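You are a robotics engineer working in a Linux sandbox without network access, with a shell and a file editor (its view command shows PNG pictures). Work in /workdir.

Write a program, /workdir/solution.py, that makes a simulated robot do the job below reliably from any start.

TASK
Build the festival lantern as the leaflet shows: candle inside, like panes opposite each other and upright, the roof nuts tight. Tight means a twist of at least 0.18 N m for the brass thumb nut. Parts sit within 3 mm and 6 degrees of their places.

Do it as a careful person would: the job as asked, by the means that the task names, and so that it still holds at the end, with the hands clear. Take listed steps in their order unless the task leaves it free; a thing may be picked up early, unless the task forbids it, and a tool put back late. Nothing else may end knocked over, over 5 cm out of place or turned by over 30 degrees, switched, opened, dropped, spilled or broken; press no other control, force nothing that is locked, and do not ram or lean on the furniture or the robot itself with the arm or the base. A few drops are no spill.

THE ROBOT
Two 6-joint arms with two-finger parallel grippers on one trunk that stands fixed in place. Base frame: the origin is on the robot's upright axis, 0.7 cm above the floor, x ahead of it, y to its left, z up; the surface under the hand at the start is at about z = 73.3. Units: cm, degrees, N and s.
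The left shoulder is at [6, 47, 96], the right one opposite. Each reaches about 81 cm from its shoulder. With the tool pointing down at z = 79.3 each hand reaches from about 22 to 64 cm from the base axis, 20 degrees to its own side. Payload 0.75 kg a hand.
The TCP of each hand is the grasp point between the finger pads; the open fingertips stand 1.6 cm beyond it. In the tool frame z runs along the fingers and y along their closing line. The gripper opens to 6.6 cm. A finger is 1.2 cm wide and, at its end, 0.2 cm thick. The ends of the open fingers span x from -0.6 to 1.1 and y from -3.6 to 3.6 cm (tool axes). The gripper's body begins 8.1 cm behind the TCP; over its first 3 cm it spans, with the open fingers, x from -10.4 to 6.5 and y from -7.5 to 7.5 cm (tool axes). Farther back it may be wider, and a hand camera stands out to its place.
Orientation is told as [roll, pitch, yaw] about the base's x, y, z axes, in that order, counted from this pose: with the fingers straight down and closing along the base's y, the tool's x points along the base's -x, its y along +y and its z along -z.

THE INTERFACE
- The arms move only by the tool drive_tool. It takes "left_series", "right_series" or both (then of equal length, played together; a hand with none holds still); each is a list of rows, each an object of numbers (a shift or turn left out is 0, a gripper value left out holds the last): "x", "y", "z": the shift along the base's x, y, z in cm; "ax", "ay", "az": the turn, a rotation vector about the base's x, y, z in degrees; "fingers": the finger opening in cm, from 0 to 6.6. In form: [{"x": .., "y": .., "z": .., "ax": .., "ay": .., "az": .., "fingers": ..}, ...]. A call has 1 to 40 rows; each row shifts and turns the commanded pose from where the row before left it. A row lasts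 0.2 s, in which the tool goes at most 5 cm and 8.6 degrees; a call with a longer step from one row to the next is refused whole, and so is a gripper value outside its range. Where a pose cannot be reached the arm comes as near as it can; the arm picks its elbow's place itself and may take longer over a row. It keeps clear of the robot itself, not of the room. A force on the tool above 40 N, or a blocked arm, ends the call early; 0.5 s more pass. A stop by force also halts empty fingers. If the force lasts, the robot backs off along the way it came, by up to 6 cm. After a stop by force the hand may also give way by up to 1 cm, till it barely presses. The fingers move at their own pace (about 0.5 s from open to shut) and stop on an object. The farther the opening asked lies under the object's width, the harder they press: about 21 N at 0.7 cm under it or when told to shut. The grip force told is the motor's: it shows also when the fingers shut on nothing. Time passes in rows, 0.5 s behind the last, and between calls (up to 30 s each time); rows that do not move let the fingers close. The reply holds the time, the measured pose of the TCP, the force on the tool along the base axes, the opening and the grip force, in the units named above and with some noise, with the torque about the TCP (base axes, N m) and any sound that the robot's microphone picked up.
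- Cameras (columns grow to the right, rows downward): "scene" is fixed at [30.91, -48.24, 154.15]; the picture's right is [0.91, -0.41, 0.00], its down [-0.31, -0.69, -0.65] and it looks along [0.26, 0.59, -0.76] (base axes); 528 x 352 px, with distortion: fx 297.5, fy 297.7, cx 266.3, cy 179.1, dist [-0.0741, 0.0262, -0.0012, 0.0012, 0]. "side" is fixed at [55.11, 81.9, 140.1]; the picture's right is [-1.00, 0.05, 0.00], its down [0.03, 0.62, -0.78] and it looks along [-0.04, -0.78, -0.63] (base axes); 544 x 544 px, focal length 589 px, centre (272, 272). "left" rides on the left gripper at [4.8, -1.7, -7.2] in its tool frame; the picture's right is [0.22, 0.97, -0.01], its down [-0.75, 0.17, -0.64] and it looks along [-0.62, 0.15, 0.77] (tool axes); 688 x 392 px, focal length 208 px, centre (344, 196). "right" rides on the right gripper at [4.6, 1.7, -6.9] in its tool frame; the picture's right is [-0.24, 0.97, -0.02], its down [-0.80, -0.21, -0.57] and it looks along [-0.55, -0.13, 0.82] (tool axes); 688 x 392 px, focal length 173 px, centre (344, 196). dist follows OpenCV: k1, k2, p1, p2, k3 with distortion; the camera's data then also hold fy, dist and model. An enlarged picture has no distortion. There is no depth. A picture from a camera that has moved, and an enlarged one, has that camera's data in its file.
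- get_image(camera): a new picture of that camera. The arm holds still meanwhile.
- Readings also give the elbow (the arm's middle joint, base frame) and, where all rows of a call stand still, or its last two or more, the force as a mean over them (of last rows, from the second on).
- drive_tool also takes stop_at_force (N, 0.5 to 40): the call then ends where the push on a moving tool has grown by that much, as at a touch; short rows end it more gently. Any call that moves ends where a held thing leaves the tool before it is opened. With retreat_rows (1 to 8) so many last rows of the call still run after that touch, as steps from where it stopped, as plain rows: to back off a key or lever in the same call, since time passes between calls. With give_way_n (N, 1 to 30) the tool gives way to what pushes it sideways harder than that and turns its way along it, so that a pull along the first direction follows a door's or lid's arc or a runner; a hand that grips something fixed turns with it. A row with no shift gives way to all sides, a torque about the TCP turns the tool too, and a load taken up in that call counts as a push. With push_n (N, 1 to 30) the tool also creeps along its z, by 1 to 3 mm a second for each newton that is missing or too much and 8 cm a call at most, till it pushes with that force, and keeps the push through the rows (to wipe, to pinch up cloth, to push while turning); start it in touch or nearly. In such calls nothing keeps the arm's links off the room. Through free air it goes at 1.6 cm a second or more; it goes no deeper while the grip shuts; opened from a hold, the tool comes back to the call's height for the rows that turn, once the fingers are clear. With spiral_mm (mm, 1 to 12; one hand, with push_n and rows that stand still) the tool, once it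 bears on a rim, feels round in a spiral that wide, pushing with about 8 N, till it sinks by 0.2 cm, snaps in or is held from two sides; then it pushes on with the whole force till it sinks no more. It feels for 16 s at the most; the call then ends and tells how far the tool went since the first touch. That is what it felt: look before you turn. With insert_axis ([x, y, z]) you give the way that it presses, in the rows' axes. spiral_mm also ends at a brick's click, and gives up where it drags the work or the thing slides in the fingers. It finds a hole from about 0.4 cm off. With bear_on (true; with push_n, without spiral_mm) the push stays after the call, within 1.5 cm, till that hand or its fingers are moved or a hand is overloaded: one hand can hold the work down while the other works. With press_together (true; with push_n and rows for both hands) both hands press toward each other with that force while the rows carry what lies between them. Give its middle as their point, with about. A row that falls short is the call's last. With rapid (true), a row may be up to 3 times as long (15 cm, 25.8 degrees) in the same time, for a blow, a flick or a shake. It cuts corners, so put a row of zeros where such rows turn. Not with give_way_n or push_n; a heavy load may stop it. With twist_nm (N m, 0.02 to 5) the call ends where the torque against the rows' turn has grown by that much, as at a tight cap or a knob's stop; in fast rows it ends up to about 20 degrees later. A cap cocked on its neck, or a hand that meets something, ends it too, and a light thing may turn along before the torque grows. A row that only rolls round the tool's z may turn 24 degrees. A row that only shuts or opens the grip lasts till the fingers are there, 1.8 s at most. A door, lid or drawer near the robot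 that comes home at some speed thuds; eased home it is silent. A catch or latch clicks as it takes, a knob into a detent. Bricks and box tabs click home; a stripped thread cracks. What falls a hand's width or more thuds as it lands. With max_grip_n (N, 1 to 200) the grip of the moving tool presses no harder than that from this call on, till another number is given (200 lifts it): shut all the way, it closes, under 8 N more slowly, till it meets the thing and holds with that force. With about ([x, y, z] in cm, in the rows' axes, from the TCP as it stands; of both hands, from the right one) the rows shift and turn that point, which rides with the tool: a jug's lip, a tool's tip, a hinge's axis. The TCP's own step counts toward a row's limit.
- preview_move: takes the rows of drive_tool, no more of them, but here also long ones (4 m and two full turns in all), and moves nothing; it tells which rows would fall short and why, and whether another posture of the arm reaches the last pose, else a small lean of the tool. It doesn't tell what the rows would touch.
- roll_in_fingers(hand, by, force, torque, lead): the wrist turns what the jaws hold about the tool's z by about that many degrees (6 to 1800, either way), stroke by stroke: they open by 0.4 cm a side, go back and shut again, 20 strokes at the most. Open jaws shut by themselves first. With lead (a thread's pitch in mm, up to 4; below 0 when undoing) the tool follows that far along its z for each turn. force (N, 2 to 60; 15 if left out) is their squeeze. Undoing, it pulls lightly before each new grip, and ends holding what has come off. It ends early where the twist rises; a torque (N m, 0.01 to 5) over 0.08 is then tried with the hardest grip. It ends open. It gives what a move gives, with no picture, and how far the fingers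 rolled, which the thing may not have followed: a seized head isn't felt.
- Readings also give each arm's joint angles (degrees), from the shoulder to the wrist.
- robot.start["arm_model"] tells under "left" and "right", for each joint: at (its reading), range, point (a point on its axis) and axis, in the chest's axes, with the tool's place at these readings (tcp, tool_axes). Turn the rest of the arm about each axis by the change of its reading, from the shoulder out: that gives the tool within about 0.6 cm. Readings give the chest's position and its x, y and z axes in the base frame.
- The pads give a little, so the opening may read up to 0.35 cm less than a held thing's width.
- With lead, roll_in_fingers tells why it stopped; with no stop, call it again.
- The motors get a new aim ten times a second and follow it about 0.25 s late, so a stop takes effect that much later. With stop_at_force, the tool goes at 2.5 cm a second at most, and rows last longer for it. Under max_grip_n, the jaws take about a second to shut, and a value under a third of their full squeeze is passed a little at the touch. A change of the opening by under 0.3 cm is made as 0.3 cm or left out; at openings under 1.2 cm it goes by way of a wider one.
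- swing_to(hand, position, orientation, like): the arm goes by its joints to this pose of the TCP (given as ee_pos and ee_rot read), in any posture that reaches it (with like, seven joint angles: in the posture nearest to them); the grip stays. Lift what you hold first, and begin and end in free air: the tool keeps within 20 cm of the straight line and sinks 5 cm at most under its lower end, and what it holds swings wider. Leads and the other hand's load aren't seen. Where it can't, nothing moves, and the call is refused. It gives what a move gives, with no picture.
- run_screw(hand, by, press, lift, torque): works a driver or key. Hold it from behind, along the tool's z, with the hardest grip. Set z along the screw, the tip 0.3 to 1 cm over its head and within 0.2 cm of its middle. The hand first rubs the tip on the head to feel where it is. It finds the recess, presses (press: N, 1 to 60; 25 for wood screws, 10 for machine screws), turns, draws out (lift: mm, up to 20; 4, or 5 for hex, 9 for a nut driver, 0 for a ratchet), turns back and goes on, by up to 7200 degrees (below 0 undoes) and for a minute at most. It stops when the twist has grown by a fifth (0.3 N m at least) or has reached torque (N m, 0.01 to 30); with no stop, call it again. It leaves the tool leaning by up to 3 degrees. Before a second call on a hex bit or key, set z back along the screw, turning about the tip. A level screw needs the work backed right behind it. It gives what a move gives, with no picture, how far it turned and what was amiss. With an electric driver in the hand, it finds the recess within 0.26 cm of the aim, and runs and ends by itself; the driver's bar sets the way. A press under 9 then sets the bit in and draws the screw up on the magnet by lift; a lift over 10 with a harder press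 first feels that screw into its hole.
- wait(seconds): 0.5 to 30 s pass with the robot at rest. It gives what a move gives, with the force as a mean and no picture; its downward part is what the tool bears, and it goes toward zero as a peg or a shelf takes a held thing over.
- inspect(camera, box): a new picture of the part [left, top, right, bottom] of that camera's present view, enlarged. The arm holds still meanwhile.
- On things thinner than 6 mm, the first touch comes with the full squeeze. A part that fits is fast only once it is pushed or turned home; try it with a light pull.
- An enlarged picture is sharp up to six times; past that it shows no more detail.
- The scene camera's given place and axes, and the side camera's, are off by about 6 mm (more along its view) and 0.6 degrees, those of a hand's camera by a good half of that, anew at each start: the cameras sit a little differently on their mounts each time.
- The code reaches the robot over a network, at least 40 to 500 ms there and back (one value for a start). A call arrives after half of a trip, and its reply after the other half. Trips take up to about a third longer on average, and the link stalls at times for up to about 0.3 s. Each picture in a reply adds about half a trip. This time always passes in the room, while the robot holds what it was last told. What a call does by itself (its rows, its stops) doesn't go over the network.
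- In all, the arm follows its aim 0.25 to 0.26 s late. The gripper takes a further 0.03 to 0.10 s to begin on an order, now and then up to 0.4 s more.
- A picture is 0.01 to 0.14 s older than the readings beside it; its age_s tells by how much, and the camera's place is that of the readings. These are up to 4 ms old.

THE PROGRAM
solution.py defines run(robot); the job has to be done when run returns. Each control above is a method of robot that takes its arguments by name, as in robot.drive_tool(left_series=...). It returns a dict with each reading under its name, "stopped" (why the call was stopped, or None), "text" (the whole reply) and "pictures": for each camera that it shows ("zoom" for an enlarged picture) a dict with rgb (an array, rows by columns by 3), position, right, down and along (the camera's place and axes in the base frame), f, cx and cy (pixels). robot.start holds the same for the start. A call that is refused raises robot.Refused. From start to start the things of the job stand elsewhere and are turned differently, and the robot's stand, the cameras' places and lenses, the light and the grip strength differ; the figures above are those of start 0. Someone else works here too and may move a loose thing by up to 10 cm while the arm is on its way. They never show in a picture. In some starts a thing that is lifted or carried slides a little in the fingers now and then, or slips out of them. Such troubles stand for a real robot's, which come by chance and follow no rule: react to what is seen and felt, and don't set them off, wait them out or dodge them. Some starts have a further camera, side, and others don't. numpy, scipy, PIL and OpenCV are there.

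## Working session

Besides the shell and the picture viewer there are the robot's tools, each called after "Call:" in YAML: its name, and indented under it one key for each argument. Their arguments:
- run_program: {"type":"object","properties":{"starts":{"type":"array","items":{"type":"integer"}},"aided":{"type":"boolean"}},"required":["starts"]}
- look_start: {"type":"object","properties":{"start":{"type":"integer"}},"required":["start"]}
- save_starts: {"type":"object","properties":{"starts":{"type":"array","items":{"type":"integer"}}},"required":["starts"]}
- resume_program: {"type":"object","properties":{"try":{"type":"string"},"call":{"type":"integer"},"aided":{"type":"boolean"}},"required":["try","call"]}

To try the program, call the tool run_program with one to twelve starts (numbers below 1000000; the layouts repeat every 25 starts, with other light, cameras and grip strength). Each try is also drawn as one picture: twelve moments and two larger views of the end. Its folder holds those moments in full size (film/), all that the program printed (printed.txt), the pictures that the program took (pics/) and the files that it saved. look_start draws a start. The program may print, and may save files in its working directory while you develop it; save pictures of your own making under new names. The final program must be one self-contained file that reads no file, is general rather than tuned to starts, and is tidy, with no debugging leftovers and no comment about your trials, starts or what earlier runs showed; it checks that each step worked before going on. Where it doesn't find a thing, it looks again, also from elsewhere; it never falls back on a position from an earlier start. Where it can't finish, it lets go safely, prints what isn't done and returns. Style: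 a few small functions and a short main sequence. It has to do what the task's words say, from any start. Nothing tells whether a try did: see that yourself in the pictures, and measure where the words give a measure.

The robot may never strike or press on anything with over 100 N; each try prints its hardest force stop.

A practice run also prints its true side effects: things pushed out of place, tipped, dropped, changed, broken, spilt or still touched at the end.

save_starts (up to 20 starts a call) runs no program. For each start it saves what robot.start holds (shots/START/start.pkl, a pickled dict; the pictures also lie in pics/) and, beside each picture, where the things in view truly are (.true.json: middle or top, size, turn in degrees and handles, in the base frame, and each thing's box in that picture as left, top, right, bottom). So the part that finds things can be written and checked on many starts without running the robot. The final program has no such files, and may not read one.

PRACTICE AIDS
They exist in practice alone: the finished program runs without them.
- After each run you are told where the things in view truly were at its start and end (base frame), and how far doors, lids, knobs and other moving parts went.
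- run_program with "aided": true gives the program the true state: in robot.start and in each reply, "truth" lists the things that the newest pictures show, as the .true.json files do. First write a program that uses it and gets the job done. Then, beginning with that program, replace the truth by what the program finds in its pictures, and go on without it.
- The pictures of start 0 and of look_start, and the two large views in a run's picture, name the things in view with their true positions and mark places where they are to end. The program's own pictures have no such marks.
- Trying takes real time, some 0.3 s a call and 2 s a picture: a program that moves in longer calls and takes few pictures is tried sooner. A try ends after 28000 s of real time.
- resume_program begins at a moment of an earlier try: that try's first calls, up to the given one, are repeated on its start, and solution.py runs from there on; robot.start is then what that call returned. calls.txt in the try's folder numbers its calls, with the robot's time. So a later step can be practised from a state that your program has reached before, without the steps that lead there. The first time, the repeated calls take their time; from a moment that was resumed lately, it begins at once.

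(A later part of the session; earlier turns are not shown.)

Call:
run_program:
  starts: [134,135,136,137,138,139,141,142,143,144,149,165]

```text
start 134: the program ran to its end; ended at 2743 s after 1224 calls; force stops 0; side effects: none; picture: runs/074_start134/film.png
truly, at the start (base frame, cm): lantern base middle [57.9, 3.8, 82.3], turned -87.0 degrees; grooved post middle [49.6, 46.5, 81.4], turned 117.0 degrees; grooved post middle [51.6, 43.1, 81.4], turned -61.0 degrees; grooved post middle [57.1, 39.4, 81.4], turned -12.0 degrees; grooved post middle [62.7, 40.6, 81.4], turned -128.0 degrees; red lantern pane middle [40.7, 35.8, 81.4], turned -118.0 degrees; yellow lantern pane middle [51.8, 29.8, 81.4], turned -118.0 degrees; red lantern pane middle [46.2, 32.8, 81.4], turned -118.0 degrees; yellow lantern pane middle [57.4, 26.8, 81.4], turned -118.0 degrees; battery candle middle [60.9, -29.5, 78.1], turned 69.0 degrees; lantern roof middle [66.6, -14.6, 77.5], turned -93.0 degrees; brass thumb nut middle [41.4, -5.3, 75.3], turned 80.0 degrees; brass thumb nut middle [45.1, -13.7, 75.3], turned 116.0 degrees; brass thumb nut middle [46.0, -18.7, 75.3], turned 91.0 degrees; brass thumb nut middle [49.5, -27.6, 75.3], turned 84.0 degrees; pine parts board middle [51.5, 35.4, 75.9], turned -118.0 degrees
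truly, at the end (base frame, cm): lantern base middle [28.8, 5.4, 82.3], turned -45.0 degrees; grooved post middle [28.8, -2.9, 82.7], turned 45.0 degrees; grooved post middle [20.6, 5.3, 82.7], turned -45.0 degrees; grooved post middle [37.0, 5.4, 82.7], turned -45.0 degrees; grooved post middle [28.7, 13.6, 82.7], turned -133.0 degrees; red lantern pane middle [24.7, 9.3, 82.6], turned 45.0 degrees; yellow lantern pane middle [24.7, 1.2, 82.6], turned 135.0 degrees; red lantern pane middle [33.0, 1.3, 82.6], turned 45.0 degrees; yellow lantern pane middle [32.8, 9.5, 82.6], turned 135.0 degrees; battery candle middle [28.7, 5.3, 80.5], turned 99.0 degrees; lantern roof middle [28.8, 5.4, 91.9], turned -45.0 degrees; brass thumb nut middle [28.7, 13.6, 90.3], turned -105.0 degrees; brass thumb nut middle [20.6, 5.3, 90.3], turned 124.0 degrees; brass thumb nut middle [28.8, -2.8, 90.3], turned 100.0 degrees; brass thumb nut middle [37.0, 5.4, 90.3], turned -176.0 degrees; white melon seed dish middle [49.6, -44.1, 76.0], turned 13.0 degrees

start 135: the program ran to its end; ended at 3690 s after 1659 calls; force stops 0; side effects: none; picture: runs/074_start135/film.png
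truly, at the start (base frame, cm): lantern base middle [61.1, 14.1, 81.0], turned -92.0 degrees; grooved post middle [39.4, 46.7, 80.1], turned 36.0 degrees; grooved post middle [46.6, 48.7, 80.1], turned 117.0 degrees; grooved post middle [51.8, 46.9, 80.1], turned -8.0 degrees; grooved post middle [58.4, 44.5, 80.1], turned 126.0 degrees; red lantern pane middle [46.1, 33.7, 80.0], turned -93.0 degrees; yellow lantern pane middle [52.3, 33.3, 80.0], turned -93.0 degrees; red lantern pane middle [58.6, 33.0, 80.0], turned -93.0 degrees; yellow lantern pane middle [39.9, 34.1, 80.0], turned -93.0 degrees; battery candle middle [52.7, -23.1, 76.9], turned 118.0 degrees; lantern roof middle [64.4, -11.3, 76.2], turned -80.0 degrees; brass thumb nut middle [49.2, 10.1, 74.0], turned 81.0 degrees; brass thumb nut middle [45.6, -10.1, 74.0], turned 115.0 degrees; brass thumb nut middle [48.2, -13.9, 74.0], turned 139.0 degrees; brass thumb nut middle [43.3, -17.1, 74.0], turned 72.0 degrees; pine parts board middle [49.7, 38.2, 74.6], turned -93.0 degrees
truly, at the end (base frame, cm): lantern base middle [28.5, 3.7, 81.0], turned -116.0 degrees; grooved post middle [20.9, 1.0, 81.3], turned 153.0 degrees; grooved post middle [36.2, 6.3, 81.3], turned 66.0 degrees; grooved post middle [31.2, -4.0, 81.3], turned 154.0 degrees; grooved post middle [25.9, 11.3, 81.3], turned 64.0 degrees; red lantern pane middle [26.1, -1.6, 81.3], turned -26.0 degrees; yellow lantern pane middle [23.4, 6.2, 81.3], turned -115.0 degrees; red lantern pane middle [31.0, 8.8, 81.3], turned -26.0 degrees; yellow lantern pane middle [33.7, 1.2, 81.3], turned -115.0 degrees; battery candle middle [28.5, 3.6, 79.2], turned 152.0 degrees; lantern roof middle [28.5, 3.6, 90.4], turned -26.0 degrees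; brass thumb nut middle [36.1, 6.3, 88.9], turned 161.0 degrees; brass thumb nut middle [20.9, 1.0, 88.9], turned 141.0 degrees; brass thumb nut middle [25.8, 11.3, 88.9], turned 110.0 degrees; brass thumb nut middle [31.2, -4.0, 88.9], turned 83.0 degrees; pine parts board middle [49.7, 38.2, 74.6], turned -93.0 degrees
Mishap: the candle is not where it was.
Mishap: the left arm was stopped: stopped in row 12 (left hand): the held thing left the tool; the commanded pose is now the measured one.

start 136: the program ran to its end; ended at 3311 s after 1568 calls; force stops 0; side effects: none; picture: runs/074_start136/film.png
truly, at the start (base frame, cm): lantern base middle [58.2, -16.2, 81.2], turned -85.0 degrees; grooved post middle [40.7, 20.8, 80.3], turned 81.0 degrees; grooved post middle [46.9, 19.5, 80.3], turned -100.0 degrees; grooved post middle [51.5, 19.9, 80.3], turned -86.0 degrees; grooved post middle [57.4, 21.4, 80.3], turned -63.0 degrees; red lantern pane middle [42.1, 7.4, 80.3], turned -85.0 degrees; yellow lantern pane middle [48.4, 8.0, 80.3], turned -85.0 degrees; red lantern pane middle [54.7, 8.5, 80.3], turned -85.0 degrees; yellow lantern pane middle [61.1, 9.1, 80.3], turned -85.0 degrees; battery candle middle [53.9, -40.6, 77.0], turned 119.0 degrees; lantern roof middle [67.4, -40.7, 76.3], turned -63.0 degrees; brass thumb nut middle [66.1, -27.5, 74.1], turned 78.0 degrees; brass thumb nut middle [48.1, -35.2, 74.1], turned 49.0 degrees; brass thumb nut middle [49.4, -50.9, 74.1], turned 114.0 degrees; brass thumb nut middle [41.9, -47.8, 74.1], turned 108.0 degrees; large socket wheel middle [37.4, 53.8, 74.9], turned -54.0 degrees
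truly, at the end (base frame, cm): lantern base middle [27.2, -3.2, 81.2], turned -99.0 degrees; grooved post middle [32.1, -9.9, 81.6], turned -8.0 degrees; grooved post middle [33.9, 1.7, 81.6], turned 171.0 degrees; grooved post middle [22.3, 3.4, 81.6], turned 170.0 degrees; grooved post middle [20.6, -8.1, 81.6], turned -99.0 degrees; red lantern pane middle [28.1, 2.6, 81.5], turned -8.0 degrees; yellow lantern pane middle [21.5, -2.4, 81.5], turned -99.0 degrees; red lantern pane middle [26.2, -9.0, 81.5], turned -9.0 degrees; yellow lantern pane middle [33.0, -4.1, 81.5], turned -99.0 degrees; battery candle middle [27.3, -3.1, 79.4], turned -160.0 degrees; lantern roof middle [27.3, -3.1, 90.8], turned -9.0 degrees; brass thumb nut middle [20.6, -8.1, 89.3], turned 1.0 degrees; brass thumb nut middle [32.1, -9.9, 89.3], turned -52.0 degrees; brass thumb nut middle [22.3, 3.4, 89.3], turned 34.0 degrees; brass thumb nut middle [33.9, 1.7, 89.3], turned 14.0 degrees; small socket wheel middle [22.2, 43.3, 74.8], turned -95.0 degrees

start 137: the program ran to its end; ended at 3466 s after 1659 calls; force stops 0; side effects: none; picture: runs/074_start137/film.png
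truly, at the start (base frame, cm): lantern base middle [56.2, 2.3, 81.1], turned -91.0 degrees; grooved post middle [44.8, 34.6, 80.3], turned -92.0 degrees; grooved post middle [50.5, 34.4, 80.3], turned -92.0 degrees; grooved post middle [56.3, 34.2, 80.3], turned -92.0 degrees; grooved post middle [62.0, 34.0, 80.3], turned -92.0 degrees; red lantern pane middle [44.6, 22.4, 80.3], turned -92.0 degrees; yellow lantern pane middle [56.1, 22.0, 80.3], turned -92.0 degrees; red lantern pane middle [50.3, 22.2, 80.3], turned -92.0 degrees; yellow lantern pane middle [61.8, 21.8, 80.3], turned -92.0 degrees; battery candle middle [54.8, -37.0, 77.3], turned 88.0 degrees; lantern roof middle [67.2, -23.4, 76.7], turned -90.0 degrees; brass thumb nut middle [39.5, -1.4, 74.7], turned 127.0 degrees; brass thumb nut middle [52.4, -12.9, 74.7], turned 80.0 degrees; brass thumb nut middle [45.6, -18.1, 74.7], turned 106.0 degrees; brass thumb nut middle [44.7, -23.0, 74.7], turned 98.0 degrees; small socket wheel middle [33.7, 65.3, 75.6], turned -33.0 degrees
truly, at the end (base frame, cm): lantern base middle [27.8, 3.3, 81.1], turned -65.0 degrees; grooved post middle [25.2, -3.7, 81.5], turned 115.0 degrees; grooved post middle [30.4, 10.3, 81.5], turned -155.0 degrees; grooved post middle [20.8, 5.9, 81.5], turned -155.0 degrees; grooved post middle [34.8, 0.8, 81.5], turned -155.0 degrees; red lantern pane middle [25.5, 8.0, 81.4], turned -155.0 degrees; yellow lantern pane middle [22.9, 1.1, 81.4], turned -65.0 degrees; red lantern pane middle [30.0, -1.5, 81.4], turned -155.0 degrees; yellow lantern pane middle [32.5, 5.6, 81.4], turned 115.0 degrees; battery candle middle [27.7, 3.4, 79.4], turned 97.0 degrees; lantern roof middle [27.8, 3.4, 89.8], turned -65.0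 degrees; brass thumb nut middle [30.4, 10.3, 88.4], turned -72.0 degrees; brass thumb nut middle [20.8, 5.9, 88.4], turned 114.0 degrees; brass thumb nut middle [25.2, -3.7, 88.4], turned 124.0 degrees; brass thumb nut middle [34.8, 0.8, 88.4], turned 167.0 degrees; white melon seed dish middle [48.9, -44.1, 75.8], turned -19.0 degrees
Mishap: the right arm was stopped: stopped in row 4 (right hand): the held thing left the tool; the commanded pose is now the measured one.

start 138: the program ran to its end; ended at 2978 s after 1223 calls; force stops 0; side effects: none; picture: runs/074_start138/film.png
truly, at the start (base frame, cm): lantern base middle [59.5, 8.8, 80.6], turned -72.0 degrees; grooved post middle [45.2, 40.7, 79.8], turned 85.0 degrees; grooved post middle [49.7, 42.6, 79.8], turned 98.0 degrees; grooved post middle [53.3, 38.8, 79.8], turned -119.0 degrees; grooved post middle [60.9, 38.0, 79.8], turned -90.0 degrees; red lantern pane middle [42.0, 30.8, 79.8], turned -105.0 degrees; yellow lantern pane middle [52.8, 28.0, 79.8], turned -105.0 degrees; red lantern pane middle [47.4, 29.4, 79.8], turned -105.0 degrees; yellow lantern pane middle [58.2, 26.6, 79.8], turned -105.0 degrees; battery candle middle [51.0, -19.7, 77.0], turned 78.0 degrees; lantern roof middle [61.8, -7.9, 76.4], turned -77.0 degrees; brass thumb nut middle [42.2, 5.6, 74.4], turned 109.0 degrees; brass thumb nut middle [51.1, -11.9, 74.4], turned 76.0 degrees; brass thumb nut middle [41.5, -8.0, 74.4], turned 69.0 degrees; brass thumb nut middle [56.2, -28.0, 74.4], turned 77.0 degrees; pine parts board middle [51.0, 32.8, 75.0], turned -105.0 degrees
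truly, at the end (base frame, cm): lantern base middle [30.0, 3.9, 80.6], turned -37.0 degrees; grooved post middle [29.0, 11.0, 80.9], turned 52.0 degrees; grooved post middle [31.0, -3.3, 80.9], turned 53.0 degrees; grooved post middle [22.8, 2.9, 80.9], turned -129.0 degrees; grooved post middle [37.1, 4.9, 80.9], turned -127.0 degrees; red lantern pane middle [25.9, 6.9, 80.9], turned -127.0 degrees; yellow lantern pane middle [33.0, 8.0, 80.9], turned -37.0 degrees; red lantern pane middle [34.0, 0.7, 80.9], turned -127.0 degrees; yellow lantern pane middle [26.8, -0.3, 80.9], turned -37.0 degrees; battery candle middle [29.9, 3.9, 79.0], turned 101.0 degrees; lantern roof middle [29.9, 3.9, 89.0], turned -37.0 degrees; brass thumb nut middle [37.1, 4.9, 87.7], turned -10.0 degrees; brass thumb nut middle [29.0, 11.0, 87.7], turned 47.0 degrees; brass thumb nut middle [31.0, -3.3, 87.7], turned 24.0 degrees; brass thumb nut middle [22.8, 2.9, 87.7], turned 48.0 degrees; yellow walnut dish middle [50.5, -53.9, 75.4], turned -158.0 degrees

start 139: the program ran to its end; ended at 4286 s after 1815 calls; force stops 0; side effects: none; picture: runs/074_start139/film.png
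truly, at the start (base frame, cm): lantern base middle [58.0, 10.0, 82.6], turned -73.0 degrees; grooved post middle [45.4, 40.9, 81.7], turned -80.0 degrees; grooved post middle [52.0, 43.4, 81.7], turned -7.0 degrees; grooved post middle [60.1, 41.3, 81.7], turned 179.0 degrees; grooved post middle [65.9, 41.0, 81.7], turned 140.0 degrees; red lantern pane middle [48.2, 28.6, 81.6], turned -85.0 degrees; yellow lantern pane middle [61.0, 29.7, 81.6], turned -85.0 degrees; red lantern pane middle [54.6, 29.1, 81.6], turned -85.0 degrees; yellow lantern pane middle [67.4, 30.2, 81.6], turned -85.0 degrees; battery candle middle [73.1, -25.3, 78.4], turned 125.0 degrees; lantern roof middle [63.9, -10.3, 77.7], turned -81.0 degrees; brass thumb nut middle [46.0, -4.0, 75.4], turned 143.0 degrees; brass thumb nut middle [52.1, -13.0, 75.4], turned 71.0 degrees; brass thumb nut middle [48.6, -20.1, 75.4], turned 80.0 degrees; brass thumb nut middle [55.6, -24.9, 75.4], turned 91.0 degrees; small socket wheel middle [26.2, 79.2, 76.1], turned -80.0 degrees
truly, at the end (base frame, cm): lantern base middle [29.9, 6.0, 82.6], turned -42.0 degrees; grooved post middle [21.5, 5.5, 83.0], turned -134.0 degrees; grooved post middle [29.4, 14.4, 83.0], turned -42.0 degrees; grooved post middle [38.2, 6.5, 83.0], turned 139.0 degrees; grooved post middle [30.4, -2.4, 83.0], turned 138.0 degrees; red lantern pane middle [34.2, 2.0, 82.9], turned -131.0 degrees; yellow lantern pane middle [25.9, 1.5, 82.9], turned -42.0 degrees; red lantern pane middle [25.4, 9.9, 82.9], turned -131.0 degrees; yellow lantern pane middle [33.8, 10.3, 82.9], turned -42.0 degrees; battery candle middle [29.8, 6.1, 80.7], turned -4.0 degrees; lantern roof middle [29.9, 6.1, 92.4], turned -42.0 degrees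; brass thumb nut middle [21.5, 5.5, 90.8], turned 40.0 degrees; brass thumb nut middle [30.4, -2.3, 90.8], turned 1.0 degrees; brass thumb nut middle [38.2, 6.5, 90.8], turned 22.0 degrees; brass thumb nut middle [29.4, 14.4, 90.8], turned -174.0 degrees; white melon seed dish middle [50.6, -41.1, 76.2], turned 28.0 degrees
Mishap: the candle is not where it was.

start 141: the program ran to its end; ended at 2681 s after 1215 calls; force stops 0; side effects: none; picture: runs/074_start141/film.png
truly, at the start (base frame, cm): lantern base middle [54.7, 10.6, 82.0], turned -76.0 degrees; grooved post middle [50.8, 44.5, 81.2], turned -70.0 degrees; grooved post middle [55.3, 46.1, 81.2], turned 96.0 degrees; grooved post middle [60.8, 44.3, 81.2], turned -170.0 degrees; grooved post middle [66.4, 47.4, 81.2], turned 171.0 degrees; red lantern pane middle [66.1, 33.4, 81.1], turned -93.0 degrees; yellow lantern pane middle [60.3, 33.7, 81.1], turned -93.0 degrees; red lantern pane middle [54.5, 33.9, 81.1], turned -93.0 degrees; yellow lantern pane middle [48.8, 34.2, 81.1], turned -93.0 degrees; battery candle middle [60.0, -27.8, 78.2], turned 91.0 degrees; lantern roof middle [63.8, -13.5, 77.6], turned -102.0 degrees; brass thumb nut middle [46.9, -11.8, 75.6], turned 62.0 degrees; brass thumb nut middle [46.9, -16.9, 75.6], turned 90.0 degrees; brass thumb nut middle [36.0, -17.4, 75.6], turned 74.0 degrees; brass thumb nut middle [49.8, -20.8, 75.6], turned 76.0 degrees; small socket wheel middle [23.5, 76.8, 76.4], turned -85.0 degrees
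truly, at the end (base frame, cm): lantern base middle [29.5, 4.5, 82.0], turned -37.0 degrees; grooved post middle [22.1, 3.5, 82.3], turned -129.0 degrees; grooved post middle [28.5, 11.9, 82.3], turned 53.0 degrees; grooved post middle [36.9, 5.5, 82.3], turned 143.0 degrees; grooved post middle [30.5, -2.9, 82.3], turned 143.0 degrees; red lantern pane middle [33.7, 1.2, 82.3], turned -127.0 degrees; yellow lantern pane middle [26.3, 0.2, 82.3], turned -37.0 degrees; red lantern pane middle [25.2, 7.7, 82.3], turned -127.0 degrees; yellow lantern pane middle [32.7, 8.8, 82.3], turned -37.0 degrees; battery candle middle [29.4, 4.5, 80.3], turned 129.0 degrees; lantern roof middle [29.5, 4.6, 90.8], turned -37.0 degrees; brass thumb nut middle [28.5, 12.0, 89.3], turned 70.0 degrees; brass thumb nut middle [22.1, 3.5, 89.3], turned 122.0 degrees; brass thumb nut middle [30.5, -2.9, 89.3], turned 91.0 degrees; brass thumb nut middle [36.9, 5.5, 89.3], turned 109.0 degrees; white melon seed dish middle [47.8, -42.4, 76.6], turned 40.0 degrees
Mishap: the nut is not where it was.

start 142: the program ran to its end; ended at 3127 s after 1429 calls; force stops 0; side effects: none; picture: runs/074_start142/film.png
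truly, at the start (base frame, cm): lantern base middle [54.6, -0.3, 81.1], turned -101.0 degrees; grooved post middle [51.2, 33.8, 80.2], turned -10.0 degrees; grooved post middle [55.4, 36.3, 80.2], turned -40.0 degrees; grooved post middle [62.4, 33.6, 80.2], turned 97.0 degrees; grooved post middle [70.2, 35.1, 80.2], turned -120.0 degrees; red lantern pane middle [49.8, 22.4, 80.1], turned -98.0 degrees; yellow lantern pane middle [60.0, 20.5, 80.1], turned -85.0 degrees; red lantern pane middle [56.1, 21.5, 80.1], turned -98.0 degrees; yellow lantern pane middle [68.7, 19.8, 80.1], turned -98.0 degrees; battery candle middle [55.3, -39.1, 76.9], turned 66.0 degrees; lantern roof middle [62.6, -24.2, 76.2], turned -88.0 degrees; brass thumb nut middle [39.5, -7.9, 74.0], turned 132.0 degrees; brass thumb nut middle [51.4, -20.7, 74.0], turned 108.0 degrees; brass thumb nut middle [44.8, -23.5, 74.0], turned 107.0 degrees; brass thumb nut middle [48.9, -40.9, 74.0], turned 43.0 degrees; small socket wheel middle [35.9, 67.0, 74.8], turned -130.0 degrees
truly, at the end (base frame, cm): lantern base middle [29.6, 5.4, 81.1], turned -75.0 degrees; grooved post middle [36.8, 1.3, 81.5], turned -75.0 degrees; grooved post middle [22.5, 9.5, 81.5], turned -75.0 degrees; grooved post middle [33.7, 12.5, 81.5], turned 15.0 degrees; grooved post middle [25.5, -1.7, 81.5], turned -165.0 degrees; red lantern pane middle [28.2, 11.0, 81.4], turned 15.0 degrees; yellow lantern pane middle [24.0, 3.8, 81.4], turned 106.0 degrees; red lantern pane middle [31.1, -0.3, 81.4], turned 15.0 degrees; yellow lantern pane middle [35.3, 7.0, 81.4], turned 105.0 degrees; battery candle middle [29.5, 5.4, 79.2], turned 112.0 degrees; lantern roof middle [29.6, 5.4, 90.7], turned -75.0 degrees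; brass thumb nut middle [25.5, -1.7, 89.2], turned 153.0 degrees; brass thumb nut middle [36.8, 1.3, 89.2], turned 178.0 degrees; brass thumb nut middle [22.5, 9.5, 89.2], turned 148.0 degrees; brass thumb nut middle [33.7, 12.6, 89.2], turned 114.0 degrees; white melon seed dish middle [47.9, -55.0, 74.8], turned -2.0 degrees

start 143: the program ran to its end; ended at 3402 s after 1687 calls; force stops 0; side effects: none; picture: runs/074_start143/film.png
truly, at the start (base frame, cm): lantern base middle [51.6, 5.2, 82.0], turned -56.0 degrees; grooved post middle [47.3, 38.2, 81.2], turned -57.0 degrees; grooved post middle [52.5, 36.6, 81.2], turned -114.0 degrees; grooved post middle [59.4, 39.6, 81.2], turned -28.0 degrees; grooved post middle [63.0, 37.7, 81.2], turned 167.0 degrees; red lantern pane middle [49.5, 25.4, 81.1], turned -88.0 degrees; yellow lantern pane middle [60.9, 25.8, 81.1], turned -88.0 degrees; red lantern pane middle [55.2, 25.6, 81.1], turned -88.0 degrees; yellow lantern pane middle [66.6, 26.1, 81.1], turned -88.0 degrees; battery candle middle [72.6, -30.9, 78.2], turned 76.0 degrees; lantern roof middle [62.1, -16.9, 77.6], turned -100.0 degrees; brass thumb nut middle [45.1, -10.3, 75.6], turned 69.0 degrees; brass thumb nut middle [49.5, -13.1, 75.6], turned 107.0 degrees; brass thumb nut middle [43.5, -26.4, 75.6], turned 67.0 degrees; brass thumb nut middle [45.5, -30.2, 75.6], turned 96.0 degrees; small socket wheel middle [27.4, 73.8, 76.4], turned -76.0 degrees
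truly, at the end (base frame, cm): lantern base middle [30.1, 3.9, 82.0], turned -48.0 degrees; grooved post middle [29.7, -3.5, 82.3], turned -140.0 degrees; grooved post middle [30.5, 11.3, 82.3], turned -135.0 degrees; grooved post middle [22.7, 4.3, 82.3], turned -48.0 degrees; grooved post middle [37.5, 3.5, 82.3], turned 132.0 degrees; red lantern pane middle [33.6, -0.1, 82.3], turned -138.0 degrees; yellow lantern pane middle [26.2, 0.4, 82.3], turned -48.0 degrees; red lantern pane middle [26.6, 7.7, 82.3], turned -138.0 degrees; yellow lantern pane middle [34.0, 7.4, 82.3], turned -48.0 degrees; battery candle middle [30.2, 3.9, 80.3], turned -28.0 degrees; lantern roof middle [30.1, 4.0, 90.6], turned -48.0 degrees; brass thumb nut middle [30.5, 11.3, 89.2], turned 147.0 degrees; brass thumb nut middle [37.5, 3.5, 89.2], turned -121.0 degrees; brass thumb nut middle [29.7, -3.5, 89.2], turned -172.0 degrees; brass thumb nut middle [22.7, 4.3, 89.2], turned -89.0 degrees; white melon seed dish middle [43.9, -41.5, 76.5], turned -50.0 degrees

start 144: the program ran to its end; ended at 3106 s after 1487 calls; force stops 0; side effects: none; picture: runs/074_start144/film.png
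truly, at the start (base frame, cm): lantern base middle [61.6, 8.9, 80.2], turned -89.0 degrees; grooved post middle [46.8, 38.2, 79.4], turned -127.0 degrees; grooved post middle [50.4, 42.6, 79.4], turned 47.0 degrees; grooved post middle [56.8, 40.5, 79.4], turned -85.0 degrees; grooved post middle [63.2, 45.6, 79.4], turned -79.0 degrees; red lantern pane middle [49.5, 28.5, 79.4], turned -78.0 degrees; yellow lantern pane middle [60.6, 30.9, 79.4], turned -78.0 degrees; red lantern pane middle [55.1, 29.7, 79.4], turned -78.0 degrees; yellow lantern pane middle [66.1, 32.1, 79.4], turned -78.0 degrees; battery candle middle [63.2, -29.6, 76.5], turned 132.0 degrees; lantern roof middle [69.2, -13.5, 75.9], turned -67.0 degrees; brass thumb nut middle [39.8, 3.1, 74.0], turned 106.0 degrees; brass thumb nut middle [49.8, -12.2, 74.0], turned 49.0 degrees; brass thumb nut middle [38.8, -9.8, 74.0], turned 97.0 degrees; brass thumb nut middle [48.7, -26.2, 74.0], turned 124.0 degrees; pine parts board middle [56.7, 34.4, 74.5], turned -78.0 degrees
truly, at the end (base frame, cm): lantern base middle [29.5, 4.0, 80.2], turned -37.0 degrees; grooved post middle [28.6, 11.2, 80.6], turned -127.0 degrees; grooved post middle [30.5, -3.3, 80.6], turned 52.0 degrees; grooved post middle [22.3, 3.0, 80.6], turned -128.0 degrees; grooved post middle [36.8, 4.9, 80.6], turned -128.0 degrees; red lantern pane middle [33.6, 0.7, 80.5], turned -127.0 degrees; yellow lantern pane middle [26.4, -0.2, 80.5], turned -38.0 degrees; red lantern pane middle [25.4, 7.1, 80.5], turned -127.0 degrees; yellow lantern pane middle [32.6, 8.1, 80.5], turned 142.0 degrees; battery candle middle [29.5, 4.0, 78.6], turned -100.0 degrees; lantern roof middle [29.7, 4.0, 88.8], turned -37.0 degrees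; brass thumb nut middle [36.8, 4.9, 87.4], turned 84.0 degrees; brass thumb nut middle [30.5, -3.3, 87.4], turned 40.0 degrees; brass thumb nut middle [22.3, 3.0, 87.4], turned 83.0 degrees; brass thumb nut middle [28.6, 11.2, 87.4], turned 153.0 degrees; white melon seed dish middle [54.9, -37.4, 75.0], turned -34.0 degrees
Mishap: the roof is not where it was.

start 149: the program ran to its end; ended at 3642 s after 1807 calls; force stops 0; side effects: none; picture: runs/074_start149/film.png
truly, at the start (base frame, cm): lantern base middle [57.9, -2.3, 80.5], turned -67.0 degrees; grooved post middle [50.2, 36.6, 79.7], turned 169.0 degrees; grooved post middle [56.0, 31.3, 79.7], turned 170.0 degrees; grooved post middle [59.9, 30.2, 79.7], turned -155.0 degrees; grooved post middle [67.9, 30.7, 79.7], turned 144.0 degrees; red lantern pane middle [47.3, 22.7, 79.7], turned -107.0 degrees; yellow lantern pane middle [58.3, 19.4, 79.7], turned -107.0 degrees; red lantern pane middle [51.4, 22.8, 79.7], turned -117.0 degrees; yellow lantern pane middle [63.8, 17.7, 79.7], turned -107.0 degrees; battery candle middle [44.0, -43.4, 76.7], turned 77.0 degrees; lantern roof middle [60.3, -25.0, 76.1], turned -102.0 degrees; brass thumb nut middle [41.7, -11.1, 74.1], turned 78.0 degrees; brass thumb nut middle [48.9, -20.2, 74.1], turned 114.0 degrees; brass thumb nut middle [40.9, -25.6, 74.1], turned 102.0 degrees; brass thumb nut middle [45.2, -31.5, 74.1], turned 90.0 degrees; small socket wheel middle [34.3, 69.1, 74.9], turned -32.0 degrees
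truly, at the end (base frame, cm): lantern base middle [29.8, 4.1, 80.5], turned -60.0 degrees; grooved post middle [37.0, 2.2, 80.8], turned 120.0 degrees; grooved post middle [31.7, 11.3, 80.8], turned 120.0 degrees; grooved post middle [22.6, 6.1, 80.8], turned -150.0 degrees; grooved post middle [27.9, -3.1, 80.8], turned 121.0 degrees; red lantern pane middle [32.4, -0.5, 80.8], turned -150.0 degrees; yellow lantern pane middle [25.2, 1.5, 80.8], turned -60.0 degrees; red lantern pane middle [27.1, 8.7, 80.8], turned -150.0 degrees; yellow lantern pane middle [34.3, 6.8, 80.8], turned 120.0 degrees; battery candle middle [29.7, 4.2, 78.8], turned 106.0 degrees; lantern roof middle [29.8, 4.2, 89.2], turned -60.0 degrees; brass thumb nut middle [31.7, 11.3, 87.8], turned 69.0 degrees; brass thumb nut middle [27.9, -3.1, 87.8], turned -111.0 degrees; brass thumb nut middle [22.6, 6.1, 87.8], turned -98.0 degrees; brass thumb nut middle [37.0, 2.2, 87.8], turned -126.0 degrees; white melon seed dish middle [44.8, -50.7, 75.1], turned -2.0 degrees
Mishap: the right arm was stopped: stopped in row 6 (right hand): the held thing left the tool; the commanded pose is now the measured one.

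start 165: the program ran to its end; ended at 3089 s after 1423 calls; force stops 0; side effects: none; picture: runs/074_start165/film.png
truly, at the start (base frame, cm): lantern base middle [55.6, -12.4, 80.6], turned -123.0 degrees; grooved post middle [40.6, 26.7, 79.8], turned 173.0 degrees; grooved post middle [45.8, 28.0, 79.8], turned -14.0 degrees; grooved post middle [51.9, 26.7, 79.8], turned -107.0 degrees; grooved post middle [58.7, 23.0, 79.8], turned 63.0 degrees; red lantern pane middle [40.4, 15.8, 79.7], turned -97.0 degrees; yellow lantern pane middle [46.1, 15.1, 79.7], turned -97.0 degrees; red lantern pane middle [51.7, 14.4, 79.7], turned -97.0 degrees; yellow lantern pane middle [57.4, 13.7, 79.7], turned -97.0 degrees; battery candle middle [59.0, -50.5, 76.8], turned 101.0 degrees; lantern roof middle [57.8, -36.1, 76.2], turned -89.0 degrees; brass thumb nut middle [38.0, -22.7, 74.2], turned 117.0 degrees; brass thumb nut middle [38.0, -28.7, 74.2], turned 86.0 degrees; brass thumb nut middle [31.7, -38.4, 74.2], turned 52.0 degrees; brass thumb nut middle [45.4, -47.2, 74.2], turned 115.0 degrees; pine parts board middle [49.6, 19.0, 74.7], turned -97.0 degrees
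truly, at the end (base frame, cm): lantern base middle [28.1, 1.7, 80.6], turned 154.0 degrees; grooved post middle [25.7, 8.7, 80.9], turned 153.0 degrees; grooved post middle [35.1, 4.0, 80.9], turned -26.0 degrees; grooved post middle [21.0, -0.7, 80.9], turned 153.0 degrees; grooved post middle [30.4, -5.4, 80.9], turned 64.0 degrees; red lantern pane middle [32.7, -0.7, 80.9], turned -116.0 degrees; yellow lantern pane middle [30.3, 6.4, 80.9], turned -27.0 degrees; red lantern pane middle [23.3, 4.0, 80.9], turned -116.0 degrees; yellow lantern pane middle [25.8, -3.1, 80.9], turned 154.0 degrees; battery candle middle [28.1, 1.7, 78.9], turned 166.0 degrees; lantern roof middle [28.1, 1.6, 89.3], turned -26.0 degrees; brass thumb nut middle [35.1, 4.0, 87.8], turned -165.0 degrees; brass thumb nut middle [25.7, 8.7, 87.8], turned 81.0 degrees; brass thumb nut middle [30.4, -5.4, 87.8], turned 27.0 degrees; brass thumb nut middle [21.0, -0.7, 87.8], turned 122.0 degrees; small socket wheel middle [30.6, 59.4, 75.0], turned -114.0 degrees
Mishap: the right arm was stopped: stopped in row 6 (right hand): the held thing left the tool; the commanded pose is now the measured one.
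```

```bash
cd /workdir && cmp solution.py /tmp/final_074.py && echo same && python3 -m py_compile solution.py && wc -l solution.py && grep -nE "open\(|truth|pickle|imwrite|\.save\(" solution.py | head; ls runs | tail -3; ls runs/074
```

```text
same
1468 solution.py
074_start144
074_start149
074_start165ls: cannot access 'runs/074': No such file or directory
```

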